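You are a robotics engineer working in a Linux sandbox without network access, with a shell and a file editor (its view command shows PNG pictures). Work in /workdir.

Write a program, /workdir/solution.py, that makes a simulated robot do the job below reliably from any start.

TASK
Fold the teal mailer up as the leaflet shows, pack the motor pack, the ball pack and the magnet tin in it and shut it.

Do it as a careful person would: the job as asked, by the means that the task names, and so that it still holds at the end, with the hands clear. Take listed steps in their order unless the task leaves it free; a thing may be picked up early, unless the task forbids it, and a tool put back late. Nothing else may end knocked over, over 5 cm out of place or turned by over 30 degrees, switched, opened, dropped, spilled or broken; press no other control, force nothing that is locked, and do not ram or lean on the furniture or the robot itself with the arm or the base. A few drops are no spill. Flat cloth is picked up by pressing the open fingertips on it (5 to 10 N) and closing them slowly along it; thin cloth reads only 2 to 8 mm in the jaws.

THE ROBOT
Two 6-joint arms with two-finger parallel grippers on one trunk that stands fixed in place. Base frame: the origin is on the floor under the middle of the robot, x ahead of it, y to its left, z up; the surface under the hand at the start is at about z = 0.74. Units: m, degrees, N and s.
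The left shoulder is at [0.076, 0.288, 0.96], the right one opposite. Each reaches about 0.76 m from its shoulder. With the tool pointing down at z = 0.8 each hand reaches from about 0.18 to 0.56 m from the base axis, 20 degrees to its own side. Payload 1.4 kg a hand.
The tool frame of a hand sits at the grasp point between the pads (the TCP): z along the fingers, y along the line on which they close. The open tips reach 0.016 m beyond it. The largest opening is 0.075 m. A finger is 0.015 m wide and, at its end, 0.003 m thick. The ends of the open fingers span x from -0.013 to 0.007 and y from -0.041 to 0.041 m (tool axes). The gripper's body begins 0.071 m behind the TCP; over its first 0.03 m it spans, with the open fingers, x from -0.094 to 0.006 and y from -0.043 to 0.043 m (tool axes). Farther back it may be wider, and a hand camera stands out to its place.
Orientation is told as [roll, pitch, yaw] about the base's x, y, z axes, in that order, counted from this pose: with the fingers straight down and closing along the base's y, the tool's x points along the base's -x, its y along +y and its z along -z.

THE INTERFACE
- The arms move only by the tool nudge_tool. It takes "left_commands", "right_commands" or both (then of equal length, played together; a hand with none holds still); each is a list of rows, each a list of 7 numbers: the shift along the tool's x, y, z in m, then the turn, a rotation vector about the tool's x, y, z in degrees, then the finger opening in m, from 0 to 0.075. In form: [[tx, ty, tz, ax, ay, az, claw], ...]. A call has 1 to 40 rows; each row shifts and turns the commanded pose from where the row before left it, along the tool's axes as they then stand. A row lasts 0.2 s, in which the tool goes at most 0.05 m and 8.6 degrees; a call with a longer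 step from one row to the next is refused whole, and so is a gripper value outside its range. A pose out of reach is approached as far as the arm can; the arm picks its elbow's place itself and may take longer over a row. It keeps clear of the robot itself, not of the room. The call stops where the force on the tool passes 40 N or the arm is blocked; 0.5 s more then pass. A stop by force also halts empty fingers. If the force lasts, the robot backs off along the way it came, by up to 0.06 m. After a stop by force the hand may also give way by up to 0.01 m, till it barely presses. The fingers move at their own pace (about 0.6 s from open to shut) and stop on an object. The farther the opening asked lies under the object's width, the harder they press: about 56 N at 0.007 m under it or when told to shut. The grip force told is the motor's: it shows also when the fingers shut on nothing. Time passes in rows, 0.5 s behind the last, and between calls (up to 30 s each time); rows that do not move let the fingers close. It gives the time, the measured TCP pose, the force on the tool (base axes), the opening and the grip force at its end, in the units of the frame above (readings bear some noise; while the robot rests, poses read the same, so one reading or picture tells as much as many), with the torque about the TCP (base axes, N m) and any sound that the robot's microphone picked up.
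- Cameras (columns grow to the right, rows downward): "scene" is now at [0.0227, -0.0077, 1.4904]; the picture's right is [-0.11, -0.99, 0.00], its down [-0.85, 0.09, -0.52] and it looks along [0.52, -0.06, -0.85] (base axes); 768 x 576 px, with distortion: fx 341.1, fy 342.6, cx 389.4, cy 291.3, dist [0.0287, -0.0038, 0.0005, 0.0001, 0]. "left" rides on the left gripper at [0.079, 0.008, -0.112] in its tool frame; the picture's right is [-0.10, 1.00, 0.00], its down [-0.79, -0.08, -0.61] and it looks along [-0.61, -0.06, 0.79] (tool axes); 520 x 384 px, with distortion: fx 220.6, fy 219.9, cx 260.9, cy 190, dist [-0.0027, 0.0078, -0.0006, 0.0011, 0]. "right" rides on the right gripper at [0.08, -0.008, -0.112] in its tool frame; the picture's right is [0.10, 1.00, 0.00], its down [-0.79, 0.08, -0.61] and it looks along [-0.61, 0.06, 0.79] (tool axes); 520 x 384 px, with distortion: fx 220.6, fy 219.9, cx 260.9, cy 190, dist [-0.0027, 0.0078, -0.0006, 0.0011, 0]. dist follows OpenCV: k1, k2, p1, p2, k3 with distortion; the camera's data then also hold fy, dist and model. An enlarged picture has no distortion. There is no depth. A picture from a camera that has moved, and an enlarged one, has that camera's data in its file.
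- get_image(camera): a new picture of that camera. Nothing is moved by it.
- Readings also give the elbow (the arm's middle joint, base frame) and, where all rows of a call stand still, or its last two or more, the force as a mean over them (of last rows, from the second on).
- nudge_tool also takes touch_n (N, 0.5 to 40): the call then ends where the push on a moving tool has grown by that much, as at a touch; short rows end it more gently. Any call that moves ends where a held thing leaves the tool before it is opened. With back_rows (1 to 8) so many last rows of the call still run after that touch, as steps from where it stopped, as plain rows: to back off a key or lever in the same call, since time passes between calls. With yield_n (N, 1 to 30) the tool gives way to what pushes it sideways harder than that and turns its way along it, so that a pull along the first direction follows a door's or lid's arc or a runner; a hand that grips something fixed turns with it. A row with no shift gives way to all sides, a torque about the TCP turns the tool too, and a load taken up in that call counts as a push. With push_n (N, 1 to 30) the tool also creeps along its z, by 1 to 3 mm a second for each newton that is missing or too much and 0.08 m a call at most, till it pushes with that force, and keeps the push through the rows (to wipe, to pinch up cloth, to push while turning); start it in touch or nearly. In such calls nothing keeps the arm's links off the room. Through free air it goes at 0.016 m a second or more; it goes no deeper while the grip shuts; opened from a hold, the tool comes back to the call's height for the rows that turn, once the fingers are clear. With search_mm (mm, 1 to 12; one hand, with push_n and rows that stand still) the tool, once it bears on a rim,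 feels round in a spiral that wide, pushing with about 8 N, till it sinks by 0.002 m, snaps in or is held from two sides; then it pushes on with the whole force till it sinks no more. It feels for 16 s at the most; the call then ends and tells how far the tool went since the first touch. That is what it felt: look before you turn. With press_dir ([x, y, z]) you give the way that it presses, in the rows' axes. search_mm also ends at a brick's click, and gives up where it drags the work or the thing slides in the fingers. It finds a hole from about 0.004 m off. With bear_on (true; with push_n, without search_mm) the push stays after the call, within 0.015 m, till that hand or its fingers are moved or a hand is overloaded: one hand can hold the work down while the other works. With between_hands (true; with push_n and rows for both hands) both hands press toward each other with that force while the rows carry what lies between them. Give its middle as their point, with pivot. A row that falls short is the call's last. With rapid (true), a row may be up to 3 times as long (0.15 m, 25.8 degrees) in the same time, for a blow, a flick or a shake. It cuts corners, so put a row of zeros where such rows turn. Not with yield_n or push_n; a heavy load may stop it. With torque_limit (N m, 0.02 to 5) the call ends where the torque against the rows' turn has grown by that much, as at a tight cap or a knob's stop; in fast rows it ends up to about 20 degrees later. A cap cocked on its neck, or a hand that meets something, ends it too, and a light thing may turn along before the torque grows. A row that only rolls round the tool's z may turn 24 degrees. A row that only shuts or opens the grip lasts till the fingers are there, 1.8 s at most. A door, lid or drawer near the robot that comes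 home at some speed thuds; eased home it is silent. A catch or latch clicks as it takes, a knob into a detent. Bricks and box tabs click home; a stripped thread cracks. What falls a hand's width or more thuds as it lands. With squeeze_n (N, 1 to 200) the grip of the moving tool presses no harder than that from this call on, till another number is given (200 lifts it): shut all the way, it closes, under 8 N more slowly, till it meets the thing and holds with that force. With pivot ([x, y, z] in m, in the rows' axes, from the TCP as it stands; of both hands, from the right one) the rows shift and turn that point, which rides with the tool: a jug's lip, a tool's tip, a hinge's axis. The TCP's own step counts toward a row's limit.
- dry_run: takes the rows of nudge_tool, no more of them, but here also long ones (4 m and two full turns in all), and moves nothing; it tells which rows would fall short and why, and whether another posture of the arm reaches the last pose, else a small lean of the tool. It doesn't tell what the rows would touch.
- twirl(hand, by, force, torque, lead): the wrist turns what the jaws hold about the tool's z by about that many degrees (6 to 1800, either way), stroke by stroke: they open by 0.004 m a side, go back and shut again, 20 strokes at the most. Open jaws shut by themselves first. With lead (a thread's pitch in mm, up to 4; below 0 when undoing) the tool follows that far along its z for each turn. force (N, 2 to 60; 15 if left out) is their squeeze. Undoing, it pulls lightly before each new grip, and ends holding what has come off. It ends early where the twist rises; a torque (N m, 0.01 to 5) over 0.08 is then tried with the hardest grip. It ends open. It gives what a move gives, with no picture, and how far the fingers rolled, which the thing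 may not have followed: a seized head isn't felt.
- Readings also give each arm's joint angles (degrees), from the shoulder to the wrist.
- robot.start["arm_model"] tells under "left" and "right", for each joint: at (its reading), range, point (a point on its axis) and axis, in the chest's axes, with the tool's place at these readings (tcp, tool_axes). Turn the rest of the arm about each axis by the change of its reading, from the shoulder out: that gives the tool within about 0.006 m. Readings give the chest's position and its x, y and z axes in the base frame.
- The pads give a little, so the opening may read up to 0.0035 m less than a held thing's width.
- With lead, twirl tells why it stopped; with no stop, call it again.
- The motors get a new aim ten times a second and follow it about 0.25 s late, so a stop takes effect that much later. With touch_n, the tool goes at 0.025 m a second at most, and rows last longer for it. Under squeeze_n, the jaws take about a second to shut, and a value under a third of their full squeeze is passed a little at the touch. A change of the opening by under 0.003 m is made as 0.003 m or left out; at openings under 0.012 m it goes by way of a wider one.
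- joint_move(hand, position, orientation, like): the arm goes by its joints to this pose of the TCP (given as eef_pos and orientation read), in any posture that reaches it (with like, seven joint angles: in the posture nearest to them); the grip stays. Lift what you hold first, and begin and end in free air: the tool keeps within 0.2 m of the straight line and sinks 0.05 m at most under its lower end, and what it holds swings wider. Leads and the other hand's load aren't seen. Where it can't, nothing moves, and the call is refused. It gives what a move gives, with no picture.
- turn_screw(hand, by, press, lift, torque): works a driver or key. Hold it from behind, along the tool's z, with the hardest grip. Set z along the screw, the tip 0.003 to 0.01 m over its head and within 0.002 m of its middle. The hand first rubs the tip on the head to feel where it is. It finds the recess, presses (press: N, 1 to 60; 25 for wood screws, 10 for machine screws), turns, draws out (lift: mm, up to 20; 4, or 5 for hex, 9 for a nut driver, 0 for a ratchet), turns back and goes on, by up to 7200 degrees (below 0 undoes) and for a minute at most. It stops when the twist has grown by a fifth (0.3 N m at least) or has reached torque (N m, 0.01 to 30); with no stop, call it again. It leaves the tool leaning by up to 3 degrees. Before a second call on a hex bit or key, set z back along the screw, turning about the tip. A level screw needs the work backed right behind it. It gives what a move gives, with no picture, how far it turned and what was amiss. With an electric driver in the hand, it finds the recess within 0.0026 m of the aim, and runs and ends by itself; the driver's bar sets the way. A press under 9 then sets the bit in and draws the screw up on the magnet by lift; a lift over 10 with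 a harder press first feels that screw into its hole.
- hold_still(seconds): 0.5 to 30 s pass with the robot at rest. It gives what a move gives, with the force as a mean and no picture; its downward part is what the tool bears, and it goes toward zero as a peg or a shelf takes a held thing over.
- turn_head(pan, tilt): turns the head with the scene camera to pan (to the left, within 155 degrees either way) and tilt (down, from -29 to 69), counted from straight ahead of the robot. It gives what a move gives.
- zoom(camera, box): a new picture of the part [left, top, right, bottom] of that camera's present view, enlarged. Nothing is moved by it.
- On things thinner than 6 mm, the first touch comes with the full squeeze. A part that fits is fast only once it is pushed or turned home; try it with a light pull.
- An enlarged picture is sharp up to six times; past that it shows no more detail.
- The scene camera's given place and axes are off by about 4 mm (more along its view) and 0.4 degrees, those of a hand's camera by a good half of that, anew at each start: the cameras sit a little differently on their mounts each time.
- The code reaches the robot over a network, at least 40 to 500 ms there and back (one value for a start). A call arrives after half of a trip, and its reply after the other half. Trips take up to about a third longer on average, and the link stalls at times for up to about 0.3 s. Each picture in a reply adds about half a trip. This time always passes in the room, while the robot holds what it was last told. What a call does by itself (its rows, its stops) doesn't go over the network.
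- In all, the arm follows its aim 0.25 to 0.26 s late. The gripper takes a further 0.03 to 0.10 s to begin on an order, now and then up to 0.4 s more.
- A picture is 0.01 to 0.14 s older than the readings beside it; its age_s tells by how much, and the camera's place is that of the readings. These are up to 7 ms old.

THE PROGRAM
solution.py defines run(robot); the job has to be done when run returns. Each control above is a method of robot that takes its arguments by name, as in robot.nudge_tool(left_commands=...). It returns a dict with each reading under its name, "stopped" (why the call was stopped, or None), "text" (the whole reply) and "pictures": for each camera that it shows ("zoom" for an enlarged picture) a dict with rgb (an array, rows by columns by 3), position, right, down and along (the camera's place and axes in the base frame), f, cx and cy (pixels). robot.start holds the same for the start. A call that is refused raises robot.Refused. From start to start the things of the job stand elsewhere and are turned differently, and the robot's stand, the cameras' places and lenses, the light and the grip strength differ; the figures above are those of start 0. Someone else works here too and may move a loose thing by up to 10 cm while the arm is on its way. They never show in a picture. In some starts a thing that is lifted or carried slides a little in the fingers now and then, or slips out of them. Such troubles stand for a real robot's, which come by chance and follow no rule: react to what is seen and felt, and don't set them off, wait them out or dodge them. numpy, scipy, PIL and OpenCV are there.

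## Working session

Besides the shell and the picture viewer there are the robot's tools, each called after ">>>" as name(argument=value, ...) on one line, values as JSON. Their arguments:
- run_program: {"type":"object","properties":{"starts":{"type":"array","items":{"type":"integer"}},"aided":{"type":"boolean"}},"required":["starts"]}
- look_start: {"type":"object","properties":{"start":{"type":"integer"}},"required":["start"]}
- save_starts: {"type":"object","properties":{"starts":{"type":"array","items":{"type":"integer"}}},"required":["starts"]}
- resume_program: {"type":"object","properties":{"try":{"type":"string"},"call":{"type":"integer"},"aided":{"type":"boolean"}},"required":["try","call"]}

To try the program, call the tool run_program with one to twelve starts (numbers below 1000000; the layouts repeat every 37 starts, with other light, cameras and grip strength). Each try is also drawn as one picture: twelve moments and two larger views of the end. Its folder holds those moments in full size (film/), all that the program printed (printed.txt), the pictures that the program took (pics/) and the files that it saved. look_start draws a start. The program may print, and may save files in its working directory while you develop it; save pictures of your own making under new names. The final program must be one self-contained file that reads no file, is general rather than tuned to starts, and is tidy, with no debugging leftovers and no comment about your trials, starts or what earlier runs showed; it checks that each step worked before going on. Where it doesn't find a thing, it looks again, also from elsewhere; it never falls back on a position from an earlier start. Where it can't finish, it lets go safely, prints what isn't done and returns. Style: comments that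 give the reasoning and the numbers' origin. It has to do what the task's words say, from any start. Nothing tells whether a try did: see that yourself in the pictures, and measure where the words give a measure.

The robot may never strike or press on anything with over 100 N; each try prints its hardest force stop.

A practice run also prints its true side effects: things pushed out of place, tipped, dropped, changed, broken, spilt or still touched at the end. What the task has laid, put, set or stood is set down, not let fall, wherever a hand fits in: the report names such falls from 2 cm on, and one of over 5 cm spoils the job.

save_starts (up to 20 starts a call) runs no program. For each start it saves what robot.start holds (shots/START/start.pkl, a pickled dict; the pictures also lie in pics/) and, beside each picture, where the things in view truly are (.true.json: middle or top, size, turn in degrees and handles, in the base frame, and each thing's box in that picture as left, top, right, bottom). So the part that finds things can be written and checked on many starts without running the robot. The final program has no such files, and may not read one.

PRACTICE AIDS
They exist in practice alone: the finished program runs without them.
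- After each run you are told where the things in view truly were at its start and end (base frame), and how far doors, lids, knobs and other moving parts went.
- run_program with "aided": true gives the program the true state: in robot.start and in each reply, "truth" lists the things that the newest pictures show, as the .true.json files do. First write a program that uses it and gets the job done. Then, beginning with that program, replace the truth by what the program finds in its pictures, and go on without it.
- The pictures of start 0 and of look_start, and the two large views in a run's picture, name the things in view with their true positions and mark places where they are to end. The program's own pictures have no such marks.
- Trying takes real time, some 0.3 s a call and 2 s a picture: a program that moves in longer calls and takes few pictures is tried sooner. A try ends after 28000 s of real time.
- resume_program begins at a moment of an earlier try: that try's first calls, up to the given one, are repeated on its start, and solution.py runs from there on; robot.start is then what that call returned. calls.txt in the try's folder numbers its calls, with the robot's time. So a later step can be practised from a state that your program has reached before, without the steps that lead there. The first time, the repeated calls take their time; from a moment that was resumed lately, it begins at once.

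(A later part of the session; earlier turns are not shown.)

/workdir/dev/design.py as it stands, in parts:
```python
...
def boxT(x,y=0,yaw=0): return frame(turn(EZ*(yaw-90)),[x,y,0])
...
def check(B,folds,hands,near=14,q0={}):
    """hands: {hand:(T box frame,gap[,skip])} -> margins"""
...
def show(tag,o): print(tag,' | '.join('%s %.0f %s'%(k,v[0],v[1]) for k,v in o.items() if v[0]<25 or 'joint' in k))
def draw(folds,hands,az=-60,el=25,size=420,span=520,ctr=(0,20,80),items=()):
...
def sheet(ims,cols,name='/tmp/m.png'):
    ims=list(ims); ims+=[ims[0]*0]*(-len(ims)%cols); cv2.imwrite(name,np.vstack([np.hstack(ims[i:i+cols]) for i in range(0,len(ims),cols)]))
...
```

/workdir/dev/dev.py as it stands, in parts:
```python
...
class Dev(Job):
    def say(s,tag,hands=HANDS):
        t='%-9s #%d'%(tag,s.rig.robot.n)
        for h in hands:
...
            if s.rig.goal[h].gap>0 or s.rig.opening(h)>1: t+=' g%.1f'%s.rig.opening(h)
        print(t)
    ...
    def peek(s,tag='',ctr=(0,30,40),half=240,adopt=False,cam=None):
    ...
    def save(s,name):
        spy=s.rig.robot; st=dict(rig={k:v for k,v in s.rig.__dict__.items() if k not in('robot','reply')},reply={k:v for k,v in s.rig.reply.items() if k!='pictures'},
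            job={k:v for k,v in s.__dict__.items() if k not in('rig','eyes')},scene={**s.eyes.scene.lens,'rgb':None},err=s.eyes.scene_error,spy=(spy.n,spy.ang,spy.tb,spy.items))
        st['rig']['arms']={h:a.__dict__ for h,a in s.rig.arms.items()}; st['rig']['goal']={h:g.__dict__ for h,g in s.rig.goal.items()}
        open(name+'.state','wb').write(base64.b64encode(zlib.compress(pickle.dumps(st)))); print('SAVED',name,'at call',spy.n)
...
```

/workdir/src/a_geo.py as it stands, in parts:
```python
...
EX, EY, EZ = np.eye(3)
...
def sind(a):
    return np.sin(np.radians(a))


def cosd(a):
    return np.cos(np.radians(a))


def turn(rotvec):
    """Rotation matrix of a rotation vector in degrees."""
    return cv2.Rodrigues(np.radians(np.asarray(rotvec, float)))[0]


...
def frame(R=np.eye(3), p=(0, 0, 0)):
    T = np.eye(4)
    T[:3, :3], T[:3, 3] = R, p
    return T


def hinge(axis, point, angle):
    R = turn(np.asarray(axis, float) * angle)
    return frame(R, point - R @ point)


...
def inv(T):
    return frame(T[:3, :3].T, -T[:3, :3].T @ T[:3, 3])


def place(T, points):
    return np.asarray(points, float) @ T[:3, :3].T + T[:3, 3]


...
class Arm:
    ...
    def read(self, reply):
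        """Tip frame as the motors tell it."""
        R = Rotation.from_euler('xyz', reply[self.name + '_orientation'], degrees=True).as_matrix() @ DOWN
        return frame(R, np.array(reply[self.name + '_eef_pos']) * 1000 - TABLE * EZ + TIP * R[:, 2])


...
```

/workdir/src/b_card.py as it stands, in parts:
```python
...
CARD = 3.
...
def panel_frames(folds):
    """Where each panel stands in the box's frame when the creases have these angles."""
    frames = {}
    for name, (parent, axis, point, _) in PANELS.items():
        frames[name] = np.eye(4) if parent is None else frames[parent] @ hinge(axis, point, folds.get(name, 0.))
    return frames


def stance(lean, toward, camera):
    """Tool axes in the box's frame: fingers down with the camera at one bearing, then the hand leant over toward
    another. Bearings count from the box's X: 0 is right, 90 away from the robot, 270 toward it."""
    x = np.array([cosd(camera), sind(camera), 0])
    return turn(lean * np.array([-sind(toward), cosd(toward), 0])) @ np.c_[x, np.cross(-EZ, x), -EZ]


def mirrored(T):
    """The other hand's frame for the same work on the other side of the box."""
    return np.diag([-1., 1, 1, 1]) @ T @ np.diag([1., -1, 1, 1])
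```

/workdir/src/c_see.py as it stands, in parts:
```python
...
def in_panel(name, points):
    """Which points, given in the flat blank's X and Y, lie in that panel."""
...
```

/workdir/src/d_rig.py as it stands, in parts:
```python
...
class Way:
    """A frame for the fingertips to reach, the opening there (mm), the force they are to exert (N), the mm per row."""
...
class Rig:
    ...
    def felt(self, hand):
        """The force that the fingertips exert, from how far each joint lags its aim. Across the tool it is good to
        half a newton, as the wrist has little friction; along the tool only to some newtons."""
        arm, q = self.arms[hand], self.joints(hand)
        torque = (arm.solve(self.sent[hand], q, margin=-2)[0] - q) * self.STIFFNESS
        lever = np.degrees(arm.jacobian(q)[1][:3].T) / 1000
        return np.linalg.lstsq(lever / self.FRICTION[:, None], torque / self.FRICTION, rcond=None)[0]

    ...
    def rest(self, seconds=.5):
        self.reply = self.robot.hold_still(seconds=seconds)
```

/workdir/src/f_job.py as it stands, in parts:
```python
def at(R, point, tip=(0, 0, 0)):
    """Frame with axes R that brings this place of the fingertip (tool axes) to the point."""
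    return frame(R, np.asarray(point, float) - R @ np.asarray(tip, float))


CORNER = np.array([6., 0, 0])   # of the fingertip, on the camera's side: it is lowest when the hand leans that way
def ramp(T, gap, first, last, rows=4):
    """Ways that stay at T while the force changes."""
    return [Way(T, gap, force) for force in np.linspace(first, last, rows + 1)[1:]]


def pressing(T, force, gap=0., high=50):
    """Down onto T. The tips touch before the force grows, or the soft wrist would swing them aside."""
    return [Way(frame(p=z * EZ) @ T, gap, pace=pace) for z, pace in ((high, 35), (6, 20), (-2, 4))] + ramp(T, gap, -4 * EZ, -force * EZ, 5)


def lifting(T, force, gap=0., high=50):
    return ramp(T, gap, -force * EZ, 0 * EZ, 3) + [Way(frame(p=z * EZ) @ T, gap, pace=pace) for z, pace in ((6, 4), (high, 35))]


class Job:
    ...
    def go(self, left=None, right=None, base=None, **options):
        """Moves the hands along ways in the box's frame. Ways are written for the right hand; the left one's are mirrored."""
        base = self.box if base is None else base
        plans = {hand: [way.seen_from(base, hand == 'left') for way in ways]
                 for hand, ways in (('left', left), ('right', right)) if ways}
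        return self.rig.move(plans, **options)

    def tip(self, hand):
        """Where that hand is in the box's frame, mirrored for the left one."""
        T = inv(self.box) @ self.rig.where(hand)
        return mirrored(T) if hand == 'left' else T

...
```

```bash
cd /workdir && cat dev/dev.py dev/x1.py dev/x2.py dev/x3.py dev/x5.py dev/lib.py dev/design.py dev/mont.py
```

```text
# ---------------------------------------------------------------- development harness
import pickle,zlib,base64,traceback,time
np.set_printoptions(precision=1,suppress=True,linewidth=220)
SHORT={'front':'F','back':'B','lid':'LID','tuck':'TK'}
for _s in ('left','right'):
    for _n,_k in (('front ear','FE'),('back ear','BE'),('wing','W'),('outer','O'),('top','T'),('inner','I')): SHORT[f'{_s} {_n}']=_s[0].upper()+_k
def _nm(n): return n[12:].replace('wall top','top').replace(' wall','').replace('lid wing','wing').replace(' flap','')
class Spy:
    def __init__(s,robot): s._r=robot; s.start=robot.start; s.n=0; s.ang={}; s.tb=None; s.items={}; s.fresh=set(); s.eat(robot.start)
    def eat(s,r):
        for t in r.get('truth',[]):
            if t['name']=='teal mailer': s.tb=(np.array(t['centre'])*1000,t['yaw']+90,t['tilt']); s.fresh.add('box')
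            elif 'now' in t: s.ang[_nm(t['name'])]=t['now']; s.fresh.add(_nm(t['name']))
            elif 'centre' in t: s.items[t['name']]=t
    def __getattr__(s,k):
        f=getattr(s._r,k)
        if not callable(f): return f
        def g(*a,**kw):
            s.n+=1; r=f(*a,**kw)
            if k in('zoom','get_image'): s.eat(r)
            extra=[l for l in r['text'].split('\n') if not l.startswith(('time_s','left_','right_','chest','head')) and l.strip() and 'joints allow' not in l and not l.startswith('stops so far')]
            if k not in('zoom','get_image') and extra: print('   !!',s.n,' '.join(extra)[:200])
            return r
        return g
class Dev(Job):
    def say(s,tag,hands=HANDS):
        t='%-9s #%d'%(tag,s.rig.robot.n)
        for h in hands:
            T=s.tip(h); G=inv(s.box)@s.rig.goal[h].T; F=-s.box[:3,:3].T@s.rig.load(h); f=s.box[:3,:3].T@s.rig.felt(h)
            if h=='left': G=mirrored(G); F=F*[-1,1,1]; f=f*[-1,1,1]
            t+=' | %s %s e%s F%s f%s'%(h[0],T[:3,3],T[:3,3]-G[:3,3],F.round().astype(int),f)
            if s.rig.goal[h].gap>0 or s.rig.opening(h)>1: t+=' g%.1f'%s.rig.opening(h)
        print(t)
    def truebox(s):
        c,yaw,tilt=s.rig.robot.tb; return s.warp@on_table(c[0],c[1],yaw)
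    def anchor(s):
        c,yaw,tilt=s.rig.robot.tb; s.warp=s.box@inv(on_table(c[0],c[1],yaw))
    def peek(s,tag='',ctr=(0,30,40),half=240,adopt=False,cam=None):
        spy=s.rig.robot; spy.fresh=set()
        v=s.eyes.whole(cam) if cam else s.eyes.close_up(place(s.box,np.array(ctr)+half*np.array([[-1,0,0],[1,0,0]])))
        d=table_pose(inv(s.box)@s.truebox()@on_table(0,0,180).T[:4,:4]*1) if 0 else None
        D=inv(s.box)@s.truebox()
        print('  ~%s'%tag,('box d=%s tilt %s'%(np.r_[D[:2,3],np.degrees(np.arctan2(D[1,0],D[0,0]))],spy.tb[2]) if 'box' in spy.fresh else ''),' '.join('%s %.0f'%(SHORT[n],spy.ang[n]) for n in SHORT if n in spy.fresh and abs(spy.ang[n])>=.5))
        s.folds.update(spy.ang)
        if adopt: s.box=s.truebox()
        return v
    def save(s,name):
        spy=s.rig.robot; st=dict(rig={k:v for k,v in s.rig.__dict__.items() if k not in('robot','reply')},reply={k:v for k,v in s.rig.reply.items() if k!='pictures'},
            job={k:v for k,v in s.__dict__.items() if k not in('rig','eyes')},scene={**s.eyes.scene.lens,'rgb':None},err=s.eyes.scene_error,spy=(spy.n,spy.ang,spy.tb,spy.items))
        st['rig']['arms']={h:a.__dict__ for h,a in s.rig.arms.items()}; st['rig']['goal']={h:g.__dict__ for h,g in s.rig.goal.items()}
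        open(name+'.state','wb').write(base64.b64encode(zlib.compress(pickle.dumps(st)))); print('SAVED',name,'at call',spy.n)
    @classmethod
    def load(c,spy,blob):
        st=pickle.loads(zlib.decompress(base64.b64decode(blob))); s=c.__new__(c); s.__dict__.update(st['job'])
        def mk(k,d): o=k.__new__(k); o.__dict__.update(d); return o
        s.rig=mk(Rig,st['rig']); s.rig.robot=spy; s.rig.reply=st['reply']
        s.rig.arms={h:mk(Arm,d) for h,d in s.rig.arms.items()}; s.rig.goal={h:mk(Way,d) for h,d in s.rig.goal.items()}
        s.eyes=mk(Eyes,dict(rig=s.rig,robot=spy,scene=View({**st['scene'],'rgb':np.zeros((576,768,3),np.uint8)}),scene_error=st['err'],sightings=[],blanks=[]))
        spy.n,spy.ang,spy.tb,spy.items=st['spy']; return s
def run(robot):
    spy=Spy(robot)
    try: main(Dev.load(spy,STATE) if STATE else Dev(spy))
    except Exception: print(traceback.format_exc()[-900:])
def main(s):
    print(s.calibrate()); s.anchor(); print('blank',table_pose(s.box),'true',s.rig.robot.tb)
    target=on_table(360 if s.box[0,3]<370 else 385,0,0)
    for i in range(2):
        s.drag(target); print(s.find_flat(),table_pose(s.box)); s.peek()
        if apart(s.box,target)[0]<8 and apart(s.box,target)[1]<2: break
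    s.save('flat')
def main(s):
    RH=stance(30,0,0); ph=(-15,88,3)
    R=turn(EX*8)@stance(35,0,0); X=45
    def edge(a,out=0,up=0,x=X): return np.array([x,54-(171+1.9+out)*cosd(a),1.5+(171+out)*sind(a)-1.5*cosd(a)+up])
    s.go(left=[Way(at(RH,(-15,88,120),CORNER),40)],right=[Way(at(R,edge(0,4,120),CORNER))])
    s.go(left=press(RH,ph,14,40),right=press(R,edge(0,4),3)); s.say('land')
    H=4.
    w=[Way(at(R,edge(0),CORNER),force=H*EY-f*EZ) for f in (3,2,1,0)]
    w+=[Way(at(R,edge(a),CORNER),force=H*EY+.8*EZ) for a in (.3,.6,1,2,3,5,8,12,17,22,28,34,40,45,45)]
    s.go(right=w); s.say('45'); s.peek(ctr=(0,0,60))
    s.go(right=[Way(at(R,edge(a),CORNER),force=h*EY) for a,h in ((40,3),(35,2.5),(30,2),(25,1.5),(20,1),(15,.5),(12,0))]+[Way(at(R,edge(12,12),CORNER))]); s.say('down'); s.peek(ctr=(0,0,60))
    a0=s.folds['back']
    # second lift, edge 18 mm up the finger
    def face(a,lean,over=18):
        Q=turn(EX*lean)@stance(35,0,0); return at(Q,edge(a,-1.9),(0,5,-over)) if Q[1,1]>0 else at(Q,edge(a,-1.9),(0,-5,-over))
    s.go(right=[Way(frame(p=-12*EY)@face(a0,8)),Way(face(a0,8),force=3*EY)]); s.say('over')
    s.go(right=[Way(face(a,8),force=3*EY+.8*EZ) for a in np.arange(a0,60.1,(60-a0)/10)]); s.say('60'); s.peek(ctr=(0,0,60))
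    s.go(right=[Way(face(a,8),force=2*EY+.3*EZ) for a in (65,70,75)]); s.say('75'); s.peek(ctr=(0,0,60))
    s.go(right=[Way(face(a,8)) for a in (70,65,60,55,50,45,40,35,30)]+[Way(frame(p=-30*EY)@face(30,8))]); s.say('off'); s.peek(ctr=(0,0,60))
    s.save('b1')
def main(s):
    RH=stance(30,0,0); ph=(65,25,3); TH=at(RH,ph,CORNER)
    R=turn(EX*8)@stance(35,0,0); X=22
    def pt(a,r=63,z=-1.5,x=X): return np.array([x,-54-r*cosd(a)+z*sind(a),1.5+r*sind(a)+z*cosd(a)])
    def tan(a): return np.array([0,sind(a),cosd(a)])
    sg=np.sign(R[1,1])
    def face(a,over=12): return at(R,pt(a),(1,sg*3.5,-over))
    def tipon(a,r=50): return at(R,pt(a,r),(6,sg*2,0))
    pk=lambda t='':s.peek(t,half=150,ctr=(0,-60,20),adopt=t=='rest')
    s.go(left=[Way(at(RH,(60,25,120),CORNER),40)],right=[Way(frame(p=(0,-10,120))@face(0))])
    s.go(left=press(RH,ph,18,40),right=[Way(frame(p=(0,-10,50))@face(0)),Way(frame(p=-10*EY)@face(0))])
    s.go(left=ramp(TH,40,-18*EZ,(0,-3,-18)),right=ramp(face(0),0,0*EY,6*EY))
    s.go(right=[Way(face(a),force=6*EY+min(a/3,4)*EZ,pace=2) for a in (5,10,15,20,25,30,40,50,60,70)])
    s.go(right=[Way(face(a),force=h*EY) for a,h in ((60,5),(50,3),(40,2),(35,0))]+[Way(frame(p=-20*EY)@face(35),pace=4)]); pk('rest')
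    for top,hold in ((116,0),(116,5),(116,10),(116,20),(116,30),(116,60)):
        a0=s.folds['front']
        s.go(right=[Way(frame(p=-12*EY)@face(a0)),Way(face(a0),force=2*EY)])
        w=[Way(face(a) if a<80 else tipon(a),force=(6*EY+2*cosd(a)*EZ if a<80 else 7*tan(a))*min(1,.3+(a-a0)/30)) for a in np.linspace(a0,top,16)]
        s.go(right=w); 
        for i in range(0,hold,30): s.rig.rest(min(30,hold))
        s.say(str(hold),['right']); pk(); print(s.rig.reply['time_s'])
        s.go(right=[Way(face(a) if a<80 else tipon(a),pace=8) for a in np.arange(top,top/2-10,-10)]+[Way(at(R,(X,-135,50),CORNER),pace=8)]); pk('rest')
    s.rig.rest(20); pk('later')
def main(s):
    RH=stance(30,0,0); ph=(30,25,3); TH=at(RH,ph,CORNER)
    X=25
    def pt(a,r=63,z=-1.5,x=X): return np.array([x,-54-r*cosd(a)+z*sind(a),1.5+r*sind(a)+z*cosd(a)])
    pk=lambda t='':s.peek(t,half=150,ctr=(0,-60,20),adopt=t=='rest')
    s.go(left=[Way(frame(p=120*EZ)@TH,40)],right=[Way(at(stance(35,0,0),(X,-125,120)))])
    s.go(left=pressing(TH,10,40)); s.say('hold',['left'])
    z=place(s.tip('left'),CORNER)[2]+.1*-s.rig.felt('left')[2]; print('z',z)
    TH=frame(s.tip('left')[:3,:3],s.tip('left')[:3,3]+[0,0,.1*-s.rig.felt('left')[2]]); N=19
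    s.go(left=ramp(TH,40,-12*EZ,-N*EZ)); s.say('hold',['left'])
    for lean,side,H,top in ((0,35,9,12),(-5,35,9,12),(0,25,9,12),(4,35,9,12),(0,35,11,45)):
        R=turn(EX*lean)@stance(side,0,0); sg=np.sign(R[1,1]); C=(6,sg*1.9,0)
        print('--',lean,side,H)
        T=at(R,pt(0),C); L=frame(p=-5*EY)@T
        s.go(right=[Way(frame(p=z*EZ)@L,pace=p) for z,p in ((40,35),(5,20),(-.5,3))]); s.say('land %s'%place(s.tip('right'),C),['right'])
        s.go(left=ramp(TH,40,-N*EZ,(0,-H/2,-N)),right=ramp(T,0,0*EY,H*EY)+[Way(frame(p=z*EZ)@T,force=H*EY) for z in (.3,.6,.9,1.2,1.5)]); s.say('pre %s'%place(s.tip('right'),C))
        s.go(right=[Way(at(R,pt(a)+1.2*EZ,C),force=H*EY*(1-max(a-20,0)/80)+min(a/3,4.5)*EZ*(1-max(a-20,0)/25)) for a in (.5,1,2,4,6,9,12,15,18,22,27,33,39,45) if a<=top]); s.say('up',['right']); pk()
        s.go(left=ramp(TH,40,(0,-H/2,-N),-N*EZ),right=[Way(at(R,pt(a*top),C),force=H*a*.7*EY) for a in (.8,.6,.4)]+[Way(frame(p=(0,-15,30))@T)]); pk('rest')
import json,pickle,zlib,base64,glob,sys
for f in sorted(glob.glob('/workdir/src/[a-y]_*.py')): exec(open(f).read())
np.set_printoptions(precision=1,suppress=True,linewidth=200)
from PIL import Image
def pic(path):
    d=json.load(open(path.replace('.png','.json'))); d['rgb']=np.array(Image.open(path).convert('RGB')); 
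    if 'f' not in d: d['f']=d['fx']
    return d
def state(path): return pickle.loads(zlib.decompress(base64.b64decode(open(path).read())))
def show(im,name='/tmp/m.png'): Image.fromarray(np.asarray(im,np.uint8)).save(name)
import pickle,sys,os
for f in ('a_geo','b_card'): exec(open(f'/workdir/src/{f}.py').read())
np.set_printoptions(precision=1,suppress=True,linewidth=200)
_st=pickle.load(open('/workdir/shots/16/start.pkl','rb')); ARMS={h:Arm(_st,h) for h in HANDS}
def boxT(x,y=0,yaw=0): return frame(turn(EZ*(yaw-90)),[x,y,0])
def _finger():
    P=[]
    for z in np.r_[0:12:2.,12:90:4.]:
        xm=np.interp(z,[0,56,66,90],[-5,-58,-94,-94]); th=np.interp(z,[0,26,71,90],[1.9,6.5,24,24])
        for x in np.linspace(xm,6,max(3,int((6-xm)/5))):
            P+=[(x,0,-z),(x,th,-z)]
    return np.array(P)
FING=_finger()
def _boxpts(lo,hi,d=8):
    g=np.stack(np.meshgrid(*[np.linspace(a,b,max(2,int((b-a)/d)+1)) for a,b in zip(lo,hi)]),-1).reshape(-1,3)
    return g[((g==lo)|(g==hi)).any(1)]
def _cyl(a,b,r,n=14):
    a,b=np.array(a,float),np.array(b,float); u=unit(b-a); v=unit(np.cross(u,[.3,.5,.81])); w=np.cross(u,v)
    return np.array([p+r*(cosd(t)*v+sind(t)*w) for p in np.linspace(a,b,max(2,int(np.linalg.norm(b-a)/10))) for t in np.arange(n)*360/n])
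BODY=np.r_[_boxpts([-94,-43,-104],[6,43,-87]),_cyl([-44,0,-104],[-44,0,-156],30),_cyl([-44,0,-156],[-44,0,-215],38),_boxpts([70,-22,-153],[100,22,-120]),_cyl([0,0,-100],[80,0,-135],10,6)]
def handpts(gap):
    return np.r_[FING+[0,gap/2,0],(FING+[0,gap/2,0])*[1,-1,1],BODY]
SDF={}
for n,(_,_,_,o) in PANELS.items():
    m=np.ones((700,700),np.uint8); cv2.fillPoly(m,[np.int32(np.round((o+[350,300])*16))],0,shift=4); SDF[n]=cv2.distanceTransform(m,cv2.DIST_L2,5)
def cardclear(P,folds,skip=()):
    best=(999,'',None)
    for n,F in panel_frames(folds).items():
        if n in skip: continue
        L=place(inv(F),P); d=SDF[n][np.clip(np.round(L[:,1]+300),0,699).astype(int),np.clip(np.round(L[:,0]+350),0,699).astype(int)]
        d=np.hypot(d,np.maximum(np.abs(L[:,2]-1.5)-1.5,0)); i=d.argmin()
        if d[i]<best[0]: best=(d[i],n,i)
    return best
RAD=np.array([45,45,40,35,30,10,15,3.]); NAMES=['up','fore','w1','w2','motor','body','cam','fing']
def skel(h,q,gap=0):
    a=ARMS[h]; L=a.links(q); P=np.einsum('nij,nj->ni',L[:,:3,:3],a.points)+L[:,:3,3]; T=L[-1]@a.tool
    seg=lambda A,B,n=7:np.linspace(A,B,n); t=lambda *p:place(T,p); j5=t(-44,0,-183); g=gap/2
    S=[seg(P[1],P[2]),seg(P[2],P[3],12),seg(P[3],j5),seg(j5,P[4],3),seg(t(-44,0,-160),t(-44,0,-105)),np.r_[seg(t(-84,-33,-95),t(-4,-33,-95)),seg(t(-84,33,-95),t(-4,33,-95))],seg(t(0,0,-100),t(85,0,-137)),
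       np.r_[tuple(seg(t(0,s*g,0),t(x,s*(g+20),-68)) for s in (-1,1) for x in (-3,-85))]]
    return np.concatenate(S),np.concatenate([np.full(len(s),i) for i,s in enumerate(S)])
def bodyclear(S,k):
    def bx(lo,hi): return np.linalg.norm(np.maximum(np.maximum(np.array(lo)-S,S-hi),0),axis=1)
    d=np.minimum(bx([-100,-135,-700],[158,135,105]),bx([-100,-130,100],[122,130,450]))-RAD[k]; d[k==0]=99
    return d.min(),NAMES[k[d.argmin()]]
Q0=np.array([20,40,80,40,90,0.])
def ik(h,T,q0=None):
    best=None
    for q in ([q0] if q0 is not None else [])+[Q0,Q0+[0,0,0,0,0,80],Q0-[0,0,0,0,0,80],np.array([0,20,120,-30,90,0.])]:
        r=ARMS[h].solve(T,q,margin=0)
        if best is None or r[1]<best[1]: best=r
        if r[1]<.1: break
    return best
def check(B,folds,hands,near=14,q0={}):
    """hands: {hand:(T box frame,gap[,skip])} -> margins"""
    out={};S={}
    for h,v in hands.items():
        T,gap=v[:2]; q,e=ik(h,B@T,q0.get(h)); lim=ARMS[h].limits.copy(); lim[2,0]=14; lim[4]=[15,165]
        m=np.minimum(q-lim[:,0],lim[:,1]-q); out[h[0]+' joint']=(m.min()-e,'J%d %s'%(m.argmin()+1,q.round().astype(int)),q)
        L=handpts(gap); far=-L[:,2]>near; P=place(T,L[far])
        d,n,i=cardclear(P,folds,v[2] if len(v)>2 else ()); out[h[0]+' card']=(d,n+' '+str(L[far][i].round().astype(int)))
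        out[h[0]+' table']=(P[:,2].min(),'')
        S[h]=skel(h,q,gap); out[h[0]+' body']=bodyclear(*S[h])
    if len(S)==2:
        (A,a),(C,c)=S['left'],S['right']; D=np.linalg.norm(A[:,None]-C,axis=2)-RAD[a][:,None]-RAD[c]; i,j=np.unravel_index(D.argmin(),D.shape)
        out['arms']=(D.min()-20,NAMES[a[i]]+'-'+NAMES[c[j]])
    return out
def show(tag,o): print(tag,' | '.join('%s %.0f %s'%(k,v[0],v[1]) for k,v in o.items() if v[0]<25 or 'joint' in k))
def draw(folds,hands,az=-60,el=25,size=420,span=520,ctr=(0,20,80),items=()):
    f=-np.array([cosd(el)*cosd(az),cosd(el)*sind(az),sind(el)]); r=unit(np.cross(f,EZ)); V=np.c_[r,np.cross(f,r),f]
    im=np.full((size,size,3),235,np.uint8); Z=np.full((size,size),1e9); to=lambda P:(np.asarray(P)-ctr)@V*[size/span,size/span,1]+[size/2,size/2,0]
    yy,xx=np.mgrid[:size,:size]
    def poly(P,col):
        u=to(P); n=np.cross(u-u.mean(0),np.roll(u,-1,0)-u.mean(0)).sum(0)
        if abs(n[2])<1e-6: return
        m=np.zeros((size,size),np.uint8); cv2.fillPoly(m,[np.int32(u[:,:2]*16)],1,shift=4); cv2.polylines(m,[np.int32(u[:,:2]*16)],True,2,1,shift=4)
        z=np.clip(u[0,2]-(n[0]*(xx-u[0,0])+n[1]*(yy-u[0,1]))/n[2],u[:,2].min(),u[:,2].max()); k=(m>0)&(z<Z); Z[k]=z[k]
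        N=unit(np.cross(P-P.mean(0),np.roll(P,-1,0)-P.mean(0)).sum(0)); im[k]=np.array(col)*(.6+.4*abs(N@unit([.3,-.5,.8]))); im[k&(m==2)]=np.array(col)*.35
    for n,F in panel_frames(folds).items(): o=PANELS[n][3]; poly(place(F,np.c_[o,np.full(len(o),1.5)]),(170,160,40))
    from scipy.spatial import ConvexHull
    for h,v in hands.items():
        T,g=v[0],v[1]/2
        fg=np.array([(x,y,-z) for z,xm,th in ((0,-5,1.9),(26,-29,6.5),(66,-60,22),(87,-60,24)) for x in (xm,6) for y in (g,g+th)])
        for pts in (fg,fg*[1,-1,1],_boxpts([-94,-43,-104],[6,43,-87],200),_cyl([-44,0,-104],[-44,0,-215],32,6)[[*range(6),*range(-6,0)]],_boxpts([70,-22,-153],[100,22,-120],200)):
            P=place(T,pts)
            for s in ConvexHull(P).simplices: poly(P[s],(90,90,230) if h=='right' else (90,200,230))
    return im
def sheet(ims,cols,name='/tmp/m.png'):
    ims=list(ims); ims+=[ims[0]*0]*(-len(ims)%cols); cv2.imwrite(name,np.vstack([np.hstack(ims[i:i+cols]) for i in range(0,len(ims),cols)]))
def search(f,x0,sig,n=400,seed=0):
    rng=np.random.default_rng(seed); x=np.array(x0,float); b=f(x); sig=np.array(sig,float)
    for i in range(n):
        y=x+sig*rng.normal(size=len(x))*(rng.random(len(x))<.6)*(1.05-i/n)**1.5; v=f(y)
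        if v>b: x,b=y,v
    return x,b
def worst(o,cap=30): return -np.log(sum(np.exp(-min(v[0],cap)/2) for v in o.values()))*2
import sys
from PIL import Image, ImageDraw
def mont(files,cols,w,out='/tmp/m.png'):
    ims=[Image.open(f).convert('RGB') for f in files]
    h=int(w*ims[0].height/ims[0].width); rows=(len(ims)+cols-1)//cols
    W=Image.new('RGB',(w*cols,h*rows))
    for i,im in enumerate(ims):
        im=im.resize((w,h),Image.LANCZOS); ImageDraw.Draw(im).text((3,3),files[i].split('/')[-1],fill=(255,255,0))
        W.paste(im,((i%cols)*w,(i//cols)*h))
    W.save(out)
if __name__=='__main__': mont(sys.argv[3:],int(sys.argv[1]),int(sys.argv[2]))
```

View /workdir/start0/pics/000_scene.png

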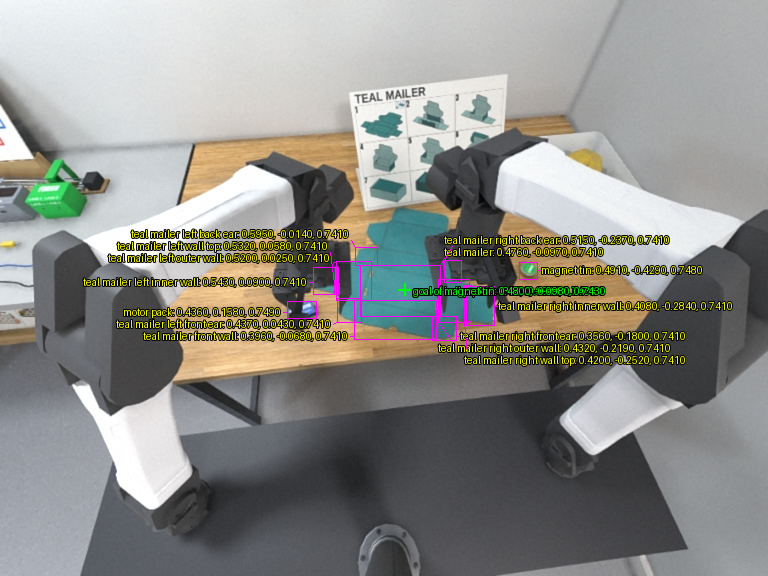

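```bash
cd /workdir && ls runs | tail -40; ls runs/035_start19 runs/035_start19/film; cat shots/0/pics/000_scene.true.json | head -120
```

```text
002_start0
003_start0
004_start0
005_start0
006_start19
007_start19
008_start19
009_start19
010_start19
011_start19
012_start16
013_start16
014_start19
015_start16
016_start16
017_start19
018_start19
019_start16
019_start4
020_start16
021_start4
022_start4
023_start4
024_start4
025_start4
026_start4
027_start4
028_start4
029_start4
030_start4
031_start4
032_start4
033_start19
034_start19
035_start19
runs/035_start19:
calls.txt
film
film.png
pics
printed.txt
solution.py

runs/035_start19/film:
00_65s.png
01_71s.png
02_77s.png
03_77s.png
04_83s.png
05_89s.png
06_95s.png
07_101s.png
08_106s.png
09_106s.png
10_112s.png
11_114s.png
{"time_s": 0.0, "things": [{"name": "teal mailer", "centre": [0.476, -0.097, 0.741], "size": [0.196, 0.108, 0.003], "yaw": -110.0, "tilt": 0, "foot_top_z": [0.74, 0.743], "box": [360, 265, 440, 316]}, {"name": "motor pack", "centre": [0.436, 0.158, 0.749], "size": [0.062, 0.034, 0.018], "yaw": -73.0, "tilt": 0, "foot_top_z": [0.74, 0.758], "box": [287, 301, 316, 318]}, {"name": "teal mailer inside", "top": [0.48, -0.098, 0.743], "size": [0.152, 0.081], "yaw": -110.0}, {"name": "ball pack", "centre": [0.551, 0.199, 0.748], "size": [0.07, 0.03, 0.017], "yaw": -28.0, "tilt": 0, "foot_top_z": [0.74, 0.757]}, {"name": "magnet tin", "centre": [0.491, -0.429, 0.748], "size": [0.042, 0.042, 0.017], "yaw": 140.0, "tilt": 0, "foot_top_z": [0.74, 0.757], "box": [519, 262, 537, 279]}, {"name": "teal mailer left front ear", "centre": [0.437, 0.043, 0.741], "handles": [[0.447, 0.059, 0.741]], "moves": "turns", "axis": [0.94, -0.34, 0.0], "pivot": [0.427, 0.022, 0.741], "now": -0.0, "shut_open": [90.0, 0.0], "box": [337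, 298, 361, 322]}, {"name": "teal mailer right front ear", "centre": [0.356, -0.18, 0.741], "handles": [[0.354, -0.198, 0.741]], "moves": "turns", "axis": [-0.94, 0.34, 0.0], "pivot": [0.362, -0.157, 0.741], "now": -0.0, "shut_open": [90.0, 0.0], "box": [432, 316, 456, 340]}, {"name": "teal mailer front wall", "centre": [0.396, -0.068, 0.741], "moves": "turns", "axis": [0.34, 0.94, 0.0], "pivot": [0.425, -0.079, 0.741], "now": 0.0, "shut_open": [90.0, 0.0], "box": [354, 300, 436, 339]}, {"name": "teal mailer right outer wall", "centre": [0.432, -0.219, 0.741], "moves": "turns", "axis": [-0.94, 0.34, 0.0], "pivot": [0.442, -0.189, 0.741], "now": -0.0, "shut_open": [90.0, 0.0], "box": [438, 279, 469, 322]}, {"name": "teal mailer right wall top", "centre": [0.42, -0.252, 0.741], "moves": "turns", "axis": [-0.94, 0.34, 0.0], "pivot": [0.421, -0.249, 0.741], "now": 0.0, "shut_open": [90.0, 0.0], "box": [464, 285, 471, 321]}, {"name": "teal mailer left outer wall", "centre": [0.52, 0.025, 0.741], "moves": "turns", "axis": [0.94, -0.34, 0.0], "pivot": [0.509, -0.005, 0.741], "now": -0.0, "shut_open": [90.0, 0.0], "box": [336, 261, 371, 300]}, {"name": "teal mailer left wall top", "centre": [0.532, 0.058, 0.741], "moves": "turns", "axis": [0.94, -0.34, 0.0], "pivot": [0.531, 0.055, 0.741], "now": 0.0, "shut_open": [90.0, 0.0], "box": [334, 283, 339, 294]}, {"name": "teal mailer right inner wall", "centre": [0.408, -0.284, 0.741], "handles": [[0.4, -0.306, 0.741]], "moves": "turns", "axis": [-0.94, 0.34, 0.0], "pivot": [0.419, -0.255, 0.741], "now": 0.0, "shut_open": [90.0, 0.0], "box": [466, 286, 494, 325]}, {"name": "teal mailer left inner wall", "centre": [0.543, 0.09, 0.741], "handles": [[0.551, 0.112, 0.741]], "moves": "turns", "axis": [0.94, -0.34, 0.0], "pivot": [0.533, 0.061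, 0.741], "now": 0.0, "shut_open": [90.0, 0.0], "box": [313, 267, 338, 294]}, {"name": "teal mailer right back ear", "centre": [0.515, -0.237, 0.741], "handles": [[0.505, -0.253, 0.741]], "moves": "turns", "axis": [-0.94, 0.34, 0.0], "pivot": [0.525, -0.216, 0.741], "now": 0.0, "shut_open": [90.0, 0.0], "box": [444, 260, 461, 282]}, {"name": "teal mailer left back ear", "centre": [0.595, -0.014, 0.741], "handles": [[0.598, 0.005, 0.741]], "moves": "turns", "axis": [0.94, -0.34, 0.0], "pivot": [0.589, -0.037, 0.741], "now": 0.0, "shut_open": [90.0, 0.0], "box": [355, 247, 377, 265]}]}
```

```bash
cd /workdir && ls pics | head; ls runs/002_start0/pics runs/003_start0/pics | head -40; cat > /tmp/d.py <<'E'
exec(open('/workdir/dev/design.py').read())
f={}
ims=[draw({}, {}, az=-90, el=89, size=500, span=560, ctr=(0,80,0))]
f={'front':75,'back':75}
ims.append(draw(f,{},size=500,span=520))
f.update({'left front ear':85,'right front ear':85,'left back ear':85,'right back ear':85})
ims.append(draw(f,{},size=500,span=520))
sheet(ims,3)
E
python3 /tmp/d.py
```

```text
runs/002_start0/pics:
000_left.json
000_left.png
000_right.json
000_right.png
000_scene.json
000_scene.png
003_scene.json
003_scene.png
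004_zoom.json
004_zoom.png
005_zoom.json
005_zoom.png
006_zoom.json
006_zoom.png
007_zoom.json
007_zoom.png
008_zoom.json
008_zoom.png
009_zoom.json
009_zoom.png

runs/003_start0/pics:
000_left.json
000_left.png
000_right.json
000_right.png
000_scene.json
000_scene.png
003_scene.json
003_scene.png
006_zoom.json
006_zoom.png
008_zoom.json
008_zoom.png
011_zoom.json
011_zoom.png
015_zoom.json
015_zoom.png
018_zoom.json
```

View /tmp/m.png

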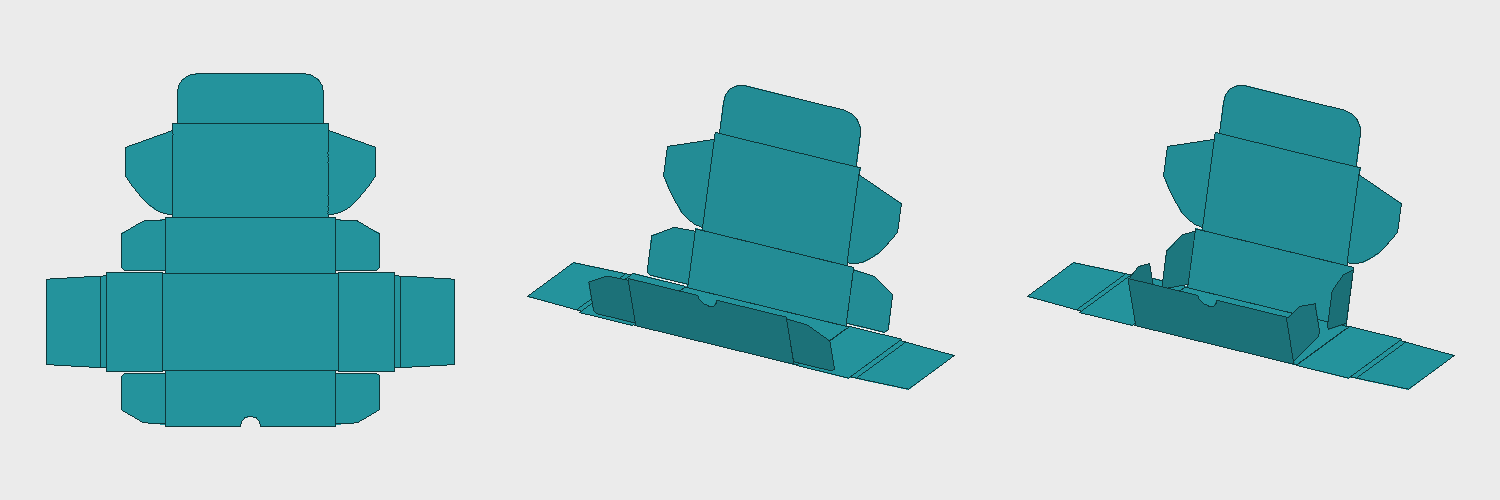

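```bash
cd /workdir
cat > /tmp/d.py <<'E'
exec(open('/workdir/dev/design.py').read())
def pinch(s,X,r): return frame(np.c_[[cosd(s),sind(s),0],[0,0,-1],[-sind(s),cosd(s),0]],(X,-54-r,1.5))
for xc in (360,390):
  for s in (20,35,50,65):
    print('xc',xc,'s',s)
    for a,f in ((55,0),(40,25),(20,55),(0,90),(0,125),(0,140)):
        H=hinge(-EX,np.array([0,54,1.5]),a); folds={'front':f,'back':55}
        T=panel_frames(folds)['front']@pinch(s,45,28)
        o=check(boxT(xc)@H,folds,{'right':(T,3,('front','right front ear'))}); o.pop('r table'); show(' %d %d'%(a,f),o)
E
python3 /tmp/d.py
```

```text
xc 360 s 20
 55 0 r joint 38 J3 [ 54   6 137   0 104 -47] | r body 4 fore
 40 25 r joint 42 J3 [ 52   8 133   8  96 -44] | r body 10 fore
 20 55 r joint 45 J3 [ 50  14 130  11  88 -42] | r body 17 fore
 0 90 r joint 55 J3 [ 44  26 120  20  76 -45]
 0 125 r joint 21 J4 [ 32  56  76  67  55 -57]
 0 140 r joint -38 J4 [ 30  77  44  88  49 -65] | r card 0 lid [ -39  -38 -171]
xc 360 s 35
 55 0 r joint 27 J3 [ 47   1 148 -17  87 -53]
 40 25 r joint 30 J3 [ 45   2 145  -9  81 -49]
 20 55 r joint 33 J3 [ 43   9 142  -6  74 -47]
 0 90 r joint 43 J3 [ 37  22 132   3  63 -47]
 0 125 r joint 29 J5 [ 27  50  91  53  44 -57]
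 0 140 r joint 10 J4 [ 25  67  67  78  38 -64] | r card 0 right wing [ -39  -38 -186]
xc 360 s 50
 55 0 r joint 19 J3 [ 37   2 156 -33  67 -58]
 40 25 r joint 21 J3 [ 36   3 154 -26  63 -53]
 20 55 r joint 24 J3 [ 35  10 151 -25  58 -49]
 0 90 r joint 34 J3 [ 30  23 141 -15  49 -48]
 0 125 r joint 17 J5 [ 22  46 104  35  32 -54] | r card 9 right inner [ 100  -22 -120]
 0 140 r joint 12 J5 [ 21  61  84  60  27 -60] | r card 0 right inner [ 100  -22 -120]
xc 360 s 65
 55 0 r joint 15 J3 [ 27  12 160 -53  46 -58] | r card 3 right inner [ 100   -4 -136]
 40 25 r joint 16 J3 [ 27  13 159 -48  44 -53] | r card 0 right inner [ 100   -4 -128]
 20 55 r joint 18 J3 [ 27  21 157 -49  41 -48] | r card 0 right inner [ 100  -13 -128]
 0 90 r joint 19 J5 [ 24  31 148 -40  34 -44] | r card 0 right inner [  90  -22 -128]
 0 125 r joint 5 J5 [ 18  44 118   9  21 -43] | r card 0 right inner [  70  -22 -120]
 0 140 r joint 1 J5 [ 17  55 102  32  16 -47] | r card 0 right inner [  70  -22 -145]
xc 390 s 20
 55 0 r joint 42 J3 [ 50  10 133  -1 101 -51] | r body 18 fore
 40 25 r joint 46 J3 [ 48  12 129   8  94 -48] | r body 23 fore
 20 55 r joint 50 J3 [ 46  18 125  13  86 -46]
 0 90 r joint 60 J5 [ 40  30 114  23  75 -48]
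 0 125 r joint 13 J4 [ 30  63  63  75  55 -60]
 0 140 r joint -117 J4 [ 28  89  16  88  50 -65] | r card 0 lid [ -39  -38 -171]
xc 390 s 35
 55 0 r joint 32 J3 [ 42   5 143 -16  84 -56]
 40 25 r joint 35 J3 [ 41   7 140  -7  78 -53]
 20 55 r joint 38 J3 [ 39  13 137  -3  72 -50]
 0 90 r joint 47 J5 [ 34  26 125   8  62 -50]
 0 125 r joint 28 J4 [ 25  55  80  60  44 -60]
 0 140 r joint -1 J4 [ 23  76  50  88  39 -66] | r card 0 right wing [ -39  -38 -186]
xc 390 s 50
 55 0 r joint 25 J3 [ 33   7 150 -31  64 -60]
 40 25 r joint 27 J3 [ 32   8 148 -23  60 -56]
 20 55 r joint 30 J3 [ 31  14 145 -21  55 -52]
 0 90 r joint 32 J5 [ 28  26 134  -9  47 -51]
 0 125 r joint 17 J5 [ 21  51  94  43  32 -57] | r card 9 right inner [ 100  -22 -120]
 0 140 r joint 13 J5 [ 19  67  71  69  28 -63] | r card 0 right inner [ 100  -22 -120]
xc 390 s 65
 55 0 r joint 22 J3 [ 24  16 153 -48  44 -61] | r card 3 right inner [ 100   -4 -136]
 40 25 r joint 23 J3 [ 24  16 152 -43  41 -55] | r card 0 right inner [ 100   -4 -128]
 20 55 r joint 23 J5 [ 24  23 150 -42  38 -51] | r card 0 right inner [ 100  -13 -128]
 0 90 r joint 17 J5 [ 21  33 141 -32  32 -47] | r card 0 right inner [  90  -22 -128]
 0 125 r joint 5 J5 [ 17  48 109  18  20 -47] | r card 0 right inner [  70  -22 -120]
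 0 140 r joint 1 J5 [ 16  60  91  43  16 -52] | r card 0 right inner [  70  -22 -145]
```

```bash
cd /workdir && cat > dev/prim.py <<'E'


def finger_points():
    """The edges of one finger near its end, in tool axes with its inner face at y = 0."""
    depth = np.arange(0, 60.)
    thick, slope = np.interp(depth, [0, 26, 71], [1.9, 6.5, 24]), -5 - .95 * depth
    return np.concatenate([np.c_[x + 0 * depth, y + 0 * depth, -depth] for x in (6, slope) for y in (0, thick)])


FINGER = finger_points()


def behind(folds, name, point, R, gap=0.):
    """The frame at which the fingers just touch a panel's outer face, with their tips over that point of it."""
    F = panel_frames(folds)[name]
    T = at(R, place(F, (*point, 0)))
    finger = FINGER + gap / 2 * EY
    local = place(inv(F) @ T, np.r_[finger, finger * [1, -1, 1]])
    return frame(p=-F[:3, 2] * local[in_panel(name, local), 2].max()) @ T


def pinch(point, bearing, side=1):
    """Fingers on both faces of the flat blank, pointing along that bearing."""
    z = np.array([cosd(bearing), sind(bearing), 0])
    return frame(np.c_[np.cross(-side * EZ, z), -side * EZ, z], (*point, CARD / 2))


def hold(s, hand, R, point, gap=0., force=19., high=120):
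    T = at(R, point, CORNER)
    s.go(**{hand: [Way(frame(p=high * EZ) @ T, gap)] + pressing(T, 10, gap)})
    T = frame(p=-s.rig.FLEX * s.rig.felt(hand)[2] * EZ * np.sign(1)) @ s.tip(hand)
    s.go(**{hand: ramp(T, gap, -12 * EZ, -force * EZ)})
    return T


def unhold(s, hand, high=120):
    way = s.rig.goal[hand]
    T = inv(s.box) @ way.T
    T = mirrored(T) if hand == 'left' else T
    s.go(**{hand: lifting(T, -way.force[2], way.gap, high)})
E
cat > dev/x6.py <<'E'
def main(s):
    R=turn(EX*4)@stance(35,0,0); X=45
    def edge(a,out=0,up=0,x=X): return np.array([x,54-(171+1.9+out)*cosd(a),1.5+(171+out)*sind(a)-1.5*cosd(a)+up])
    def tilt(a): return hinge(-EX,np.array([0,54,1.5]),a)
    s.go(right=[Way(at(R,edge(0,5,120),CORNER))])
    TH=hold(s,'left',turn(-EX*14)@stance(30,0,0),(-15,98,3),20); s.say('hold')
    s.go(right=[Way(at(R,edge(0,5,z),CORNER),pace=p) for z,p in ((40,35),(5,20),(-.5,3))]); s.say('land')
    H=6.
    T=at(R,edge(0),CORNER)
    s.go(left=ramp(TH,20,-19*EZ,(0,-H/2,-19)),right=ramp(T,0,0*EY,H*EY)+[Way(frame(p=z*EZ)@T,force=H*EY) for z in (.3,.6,.9)]); s.say('pre')
    s.go(right=[Way(at(R,edge(a,0,.9),CORNER),force=np.interp(a,[0,10,45],[H,H,3.5])*EY+np.interp(a,[0,10,20,45],[0,1,.3,-.4])*EZ) for a in (.3,.6,1,2,3,5,8,12,17,22,28,34,40,45,45)]); s.say('45'); s.rig.rest(4); s.peek(ctr=(0,0,60))
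    s.go(right=[Way(at(R,edge(a),CORNER),force=h*EY) for a,h in ((40,3),(35,2.5),(30,2),(25,1.5),(20,1),(15,.5),(12,0))]+[Way(at(R,edge(12,12),CORNER))]); s.peek(ctr=(0,0,60))
    a0=s.folds['back']
    def face(a,r=153):
        Q=tilt(a)
        if a<70: return at(R,edge(a,-1.9),(0,np.sign(R[1,1])*5,-18))
        return Q@behind({},'front',(X,54-r),Q[:3,:3].T@R)
    s.go(right=[Way(frame(p=-12*EY)@face(a0)),Way(face(a0),force=3*EY)]); s.say('over')
    s.go(right=[Way(face(a),force=np.interp(a,[30,60,90],[3,2.6,2.2])*EY+.8*cosd(a)*EZ) for a in np.linspace(a0,90,16)]); s.rig.rest(10); s.say('90'); s.peek(ctr=(0,0,60))
    s.go(right=[Way(face(a)) for a in np.arange(85,40,-5)]+[Way(frame(p=-30*EY)@face(45))]); s.say('off'); s.peek(ctr=(0,0,60))
    s.save('b1')
E
./mk x6 runs/033_start19/flat.state
```

```text
(no output)
```

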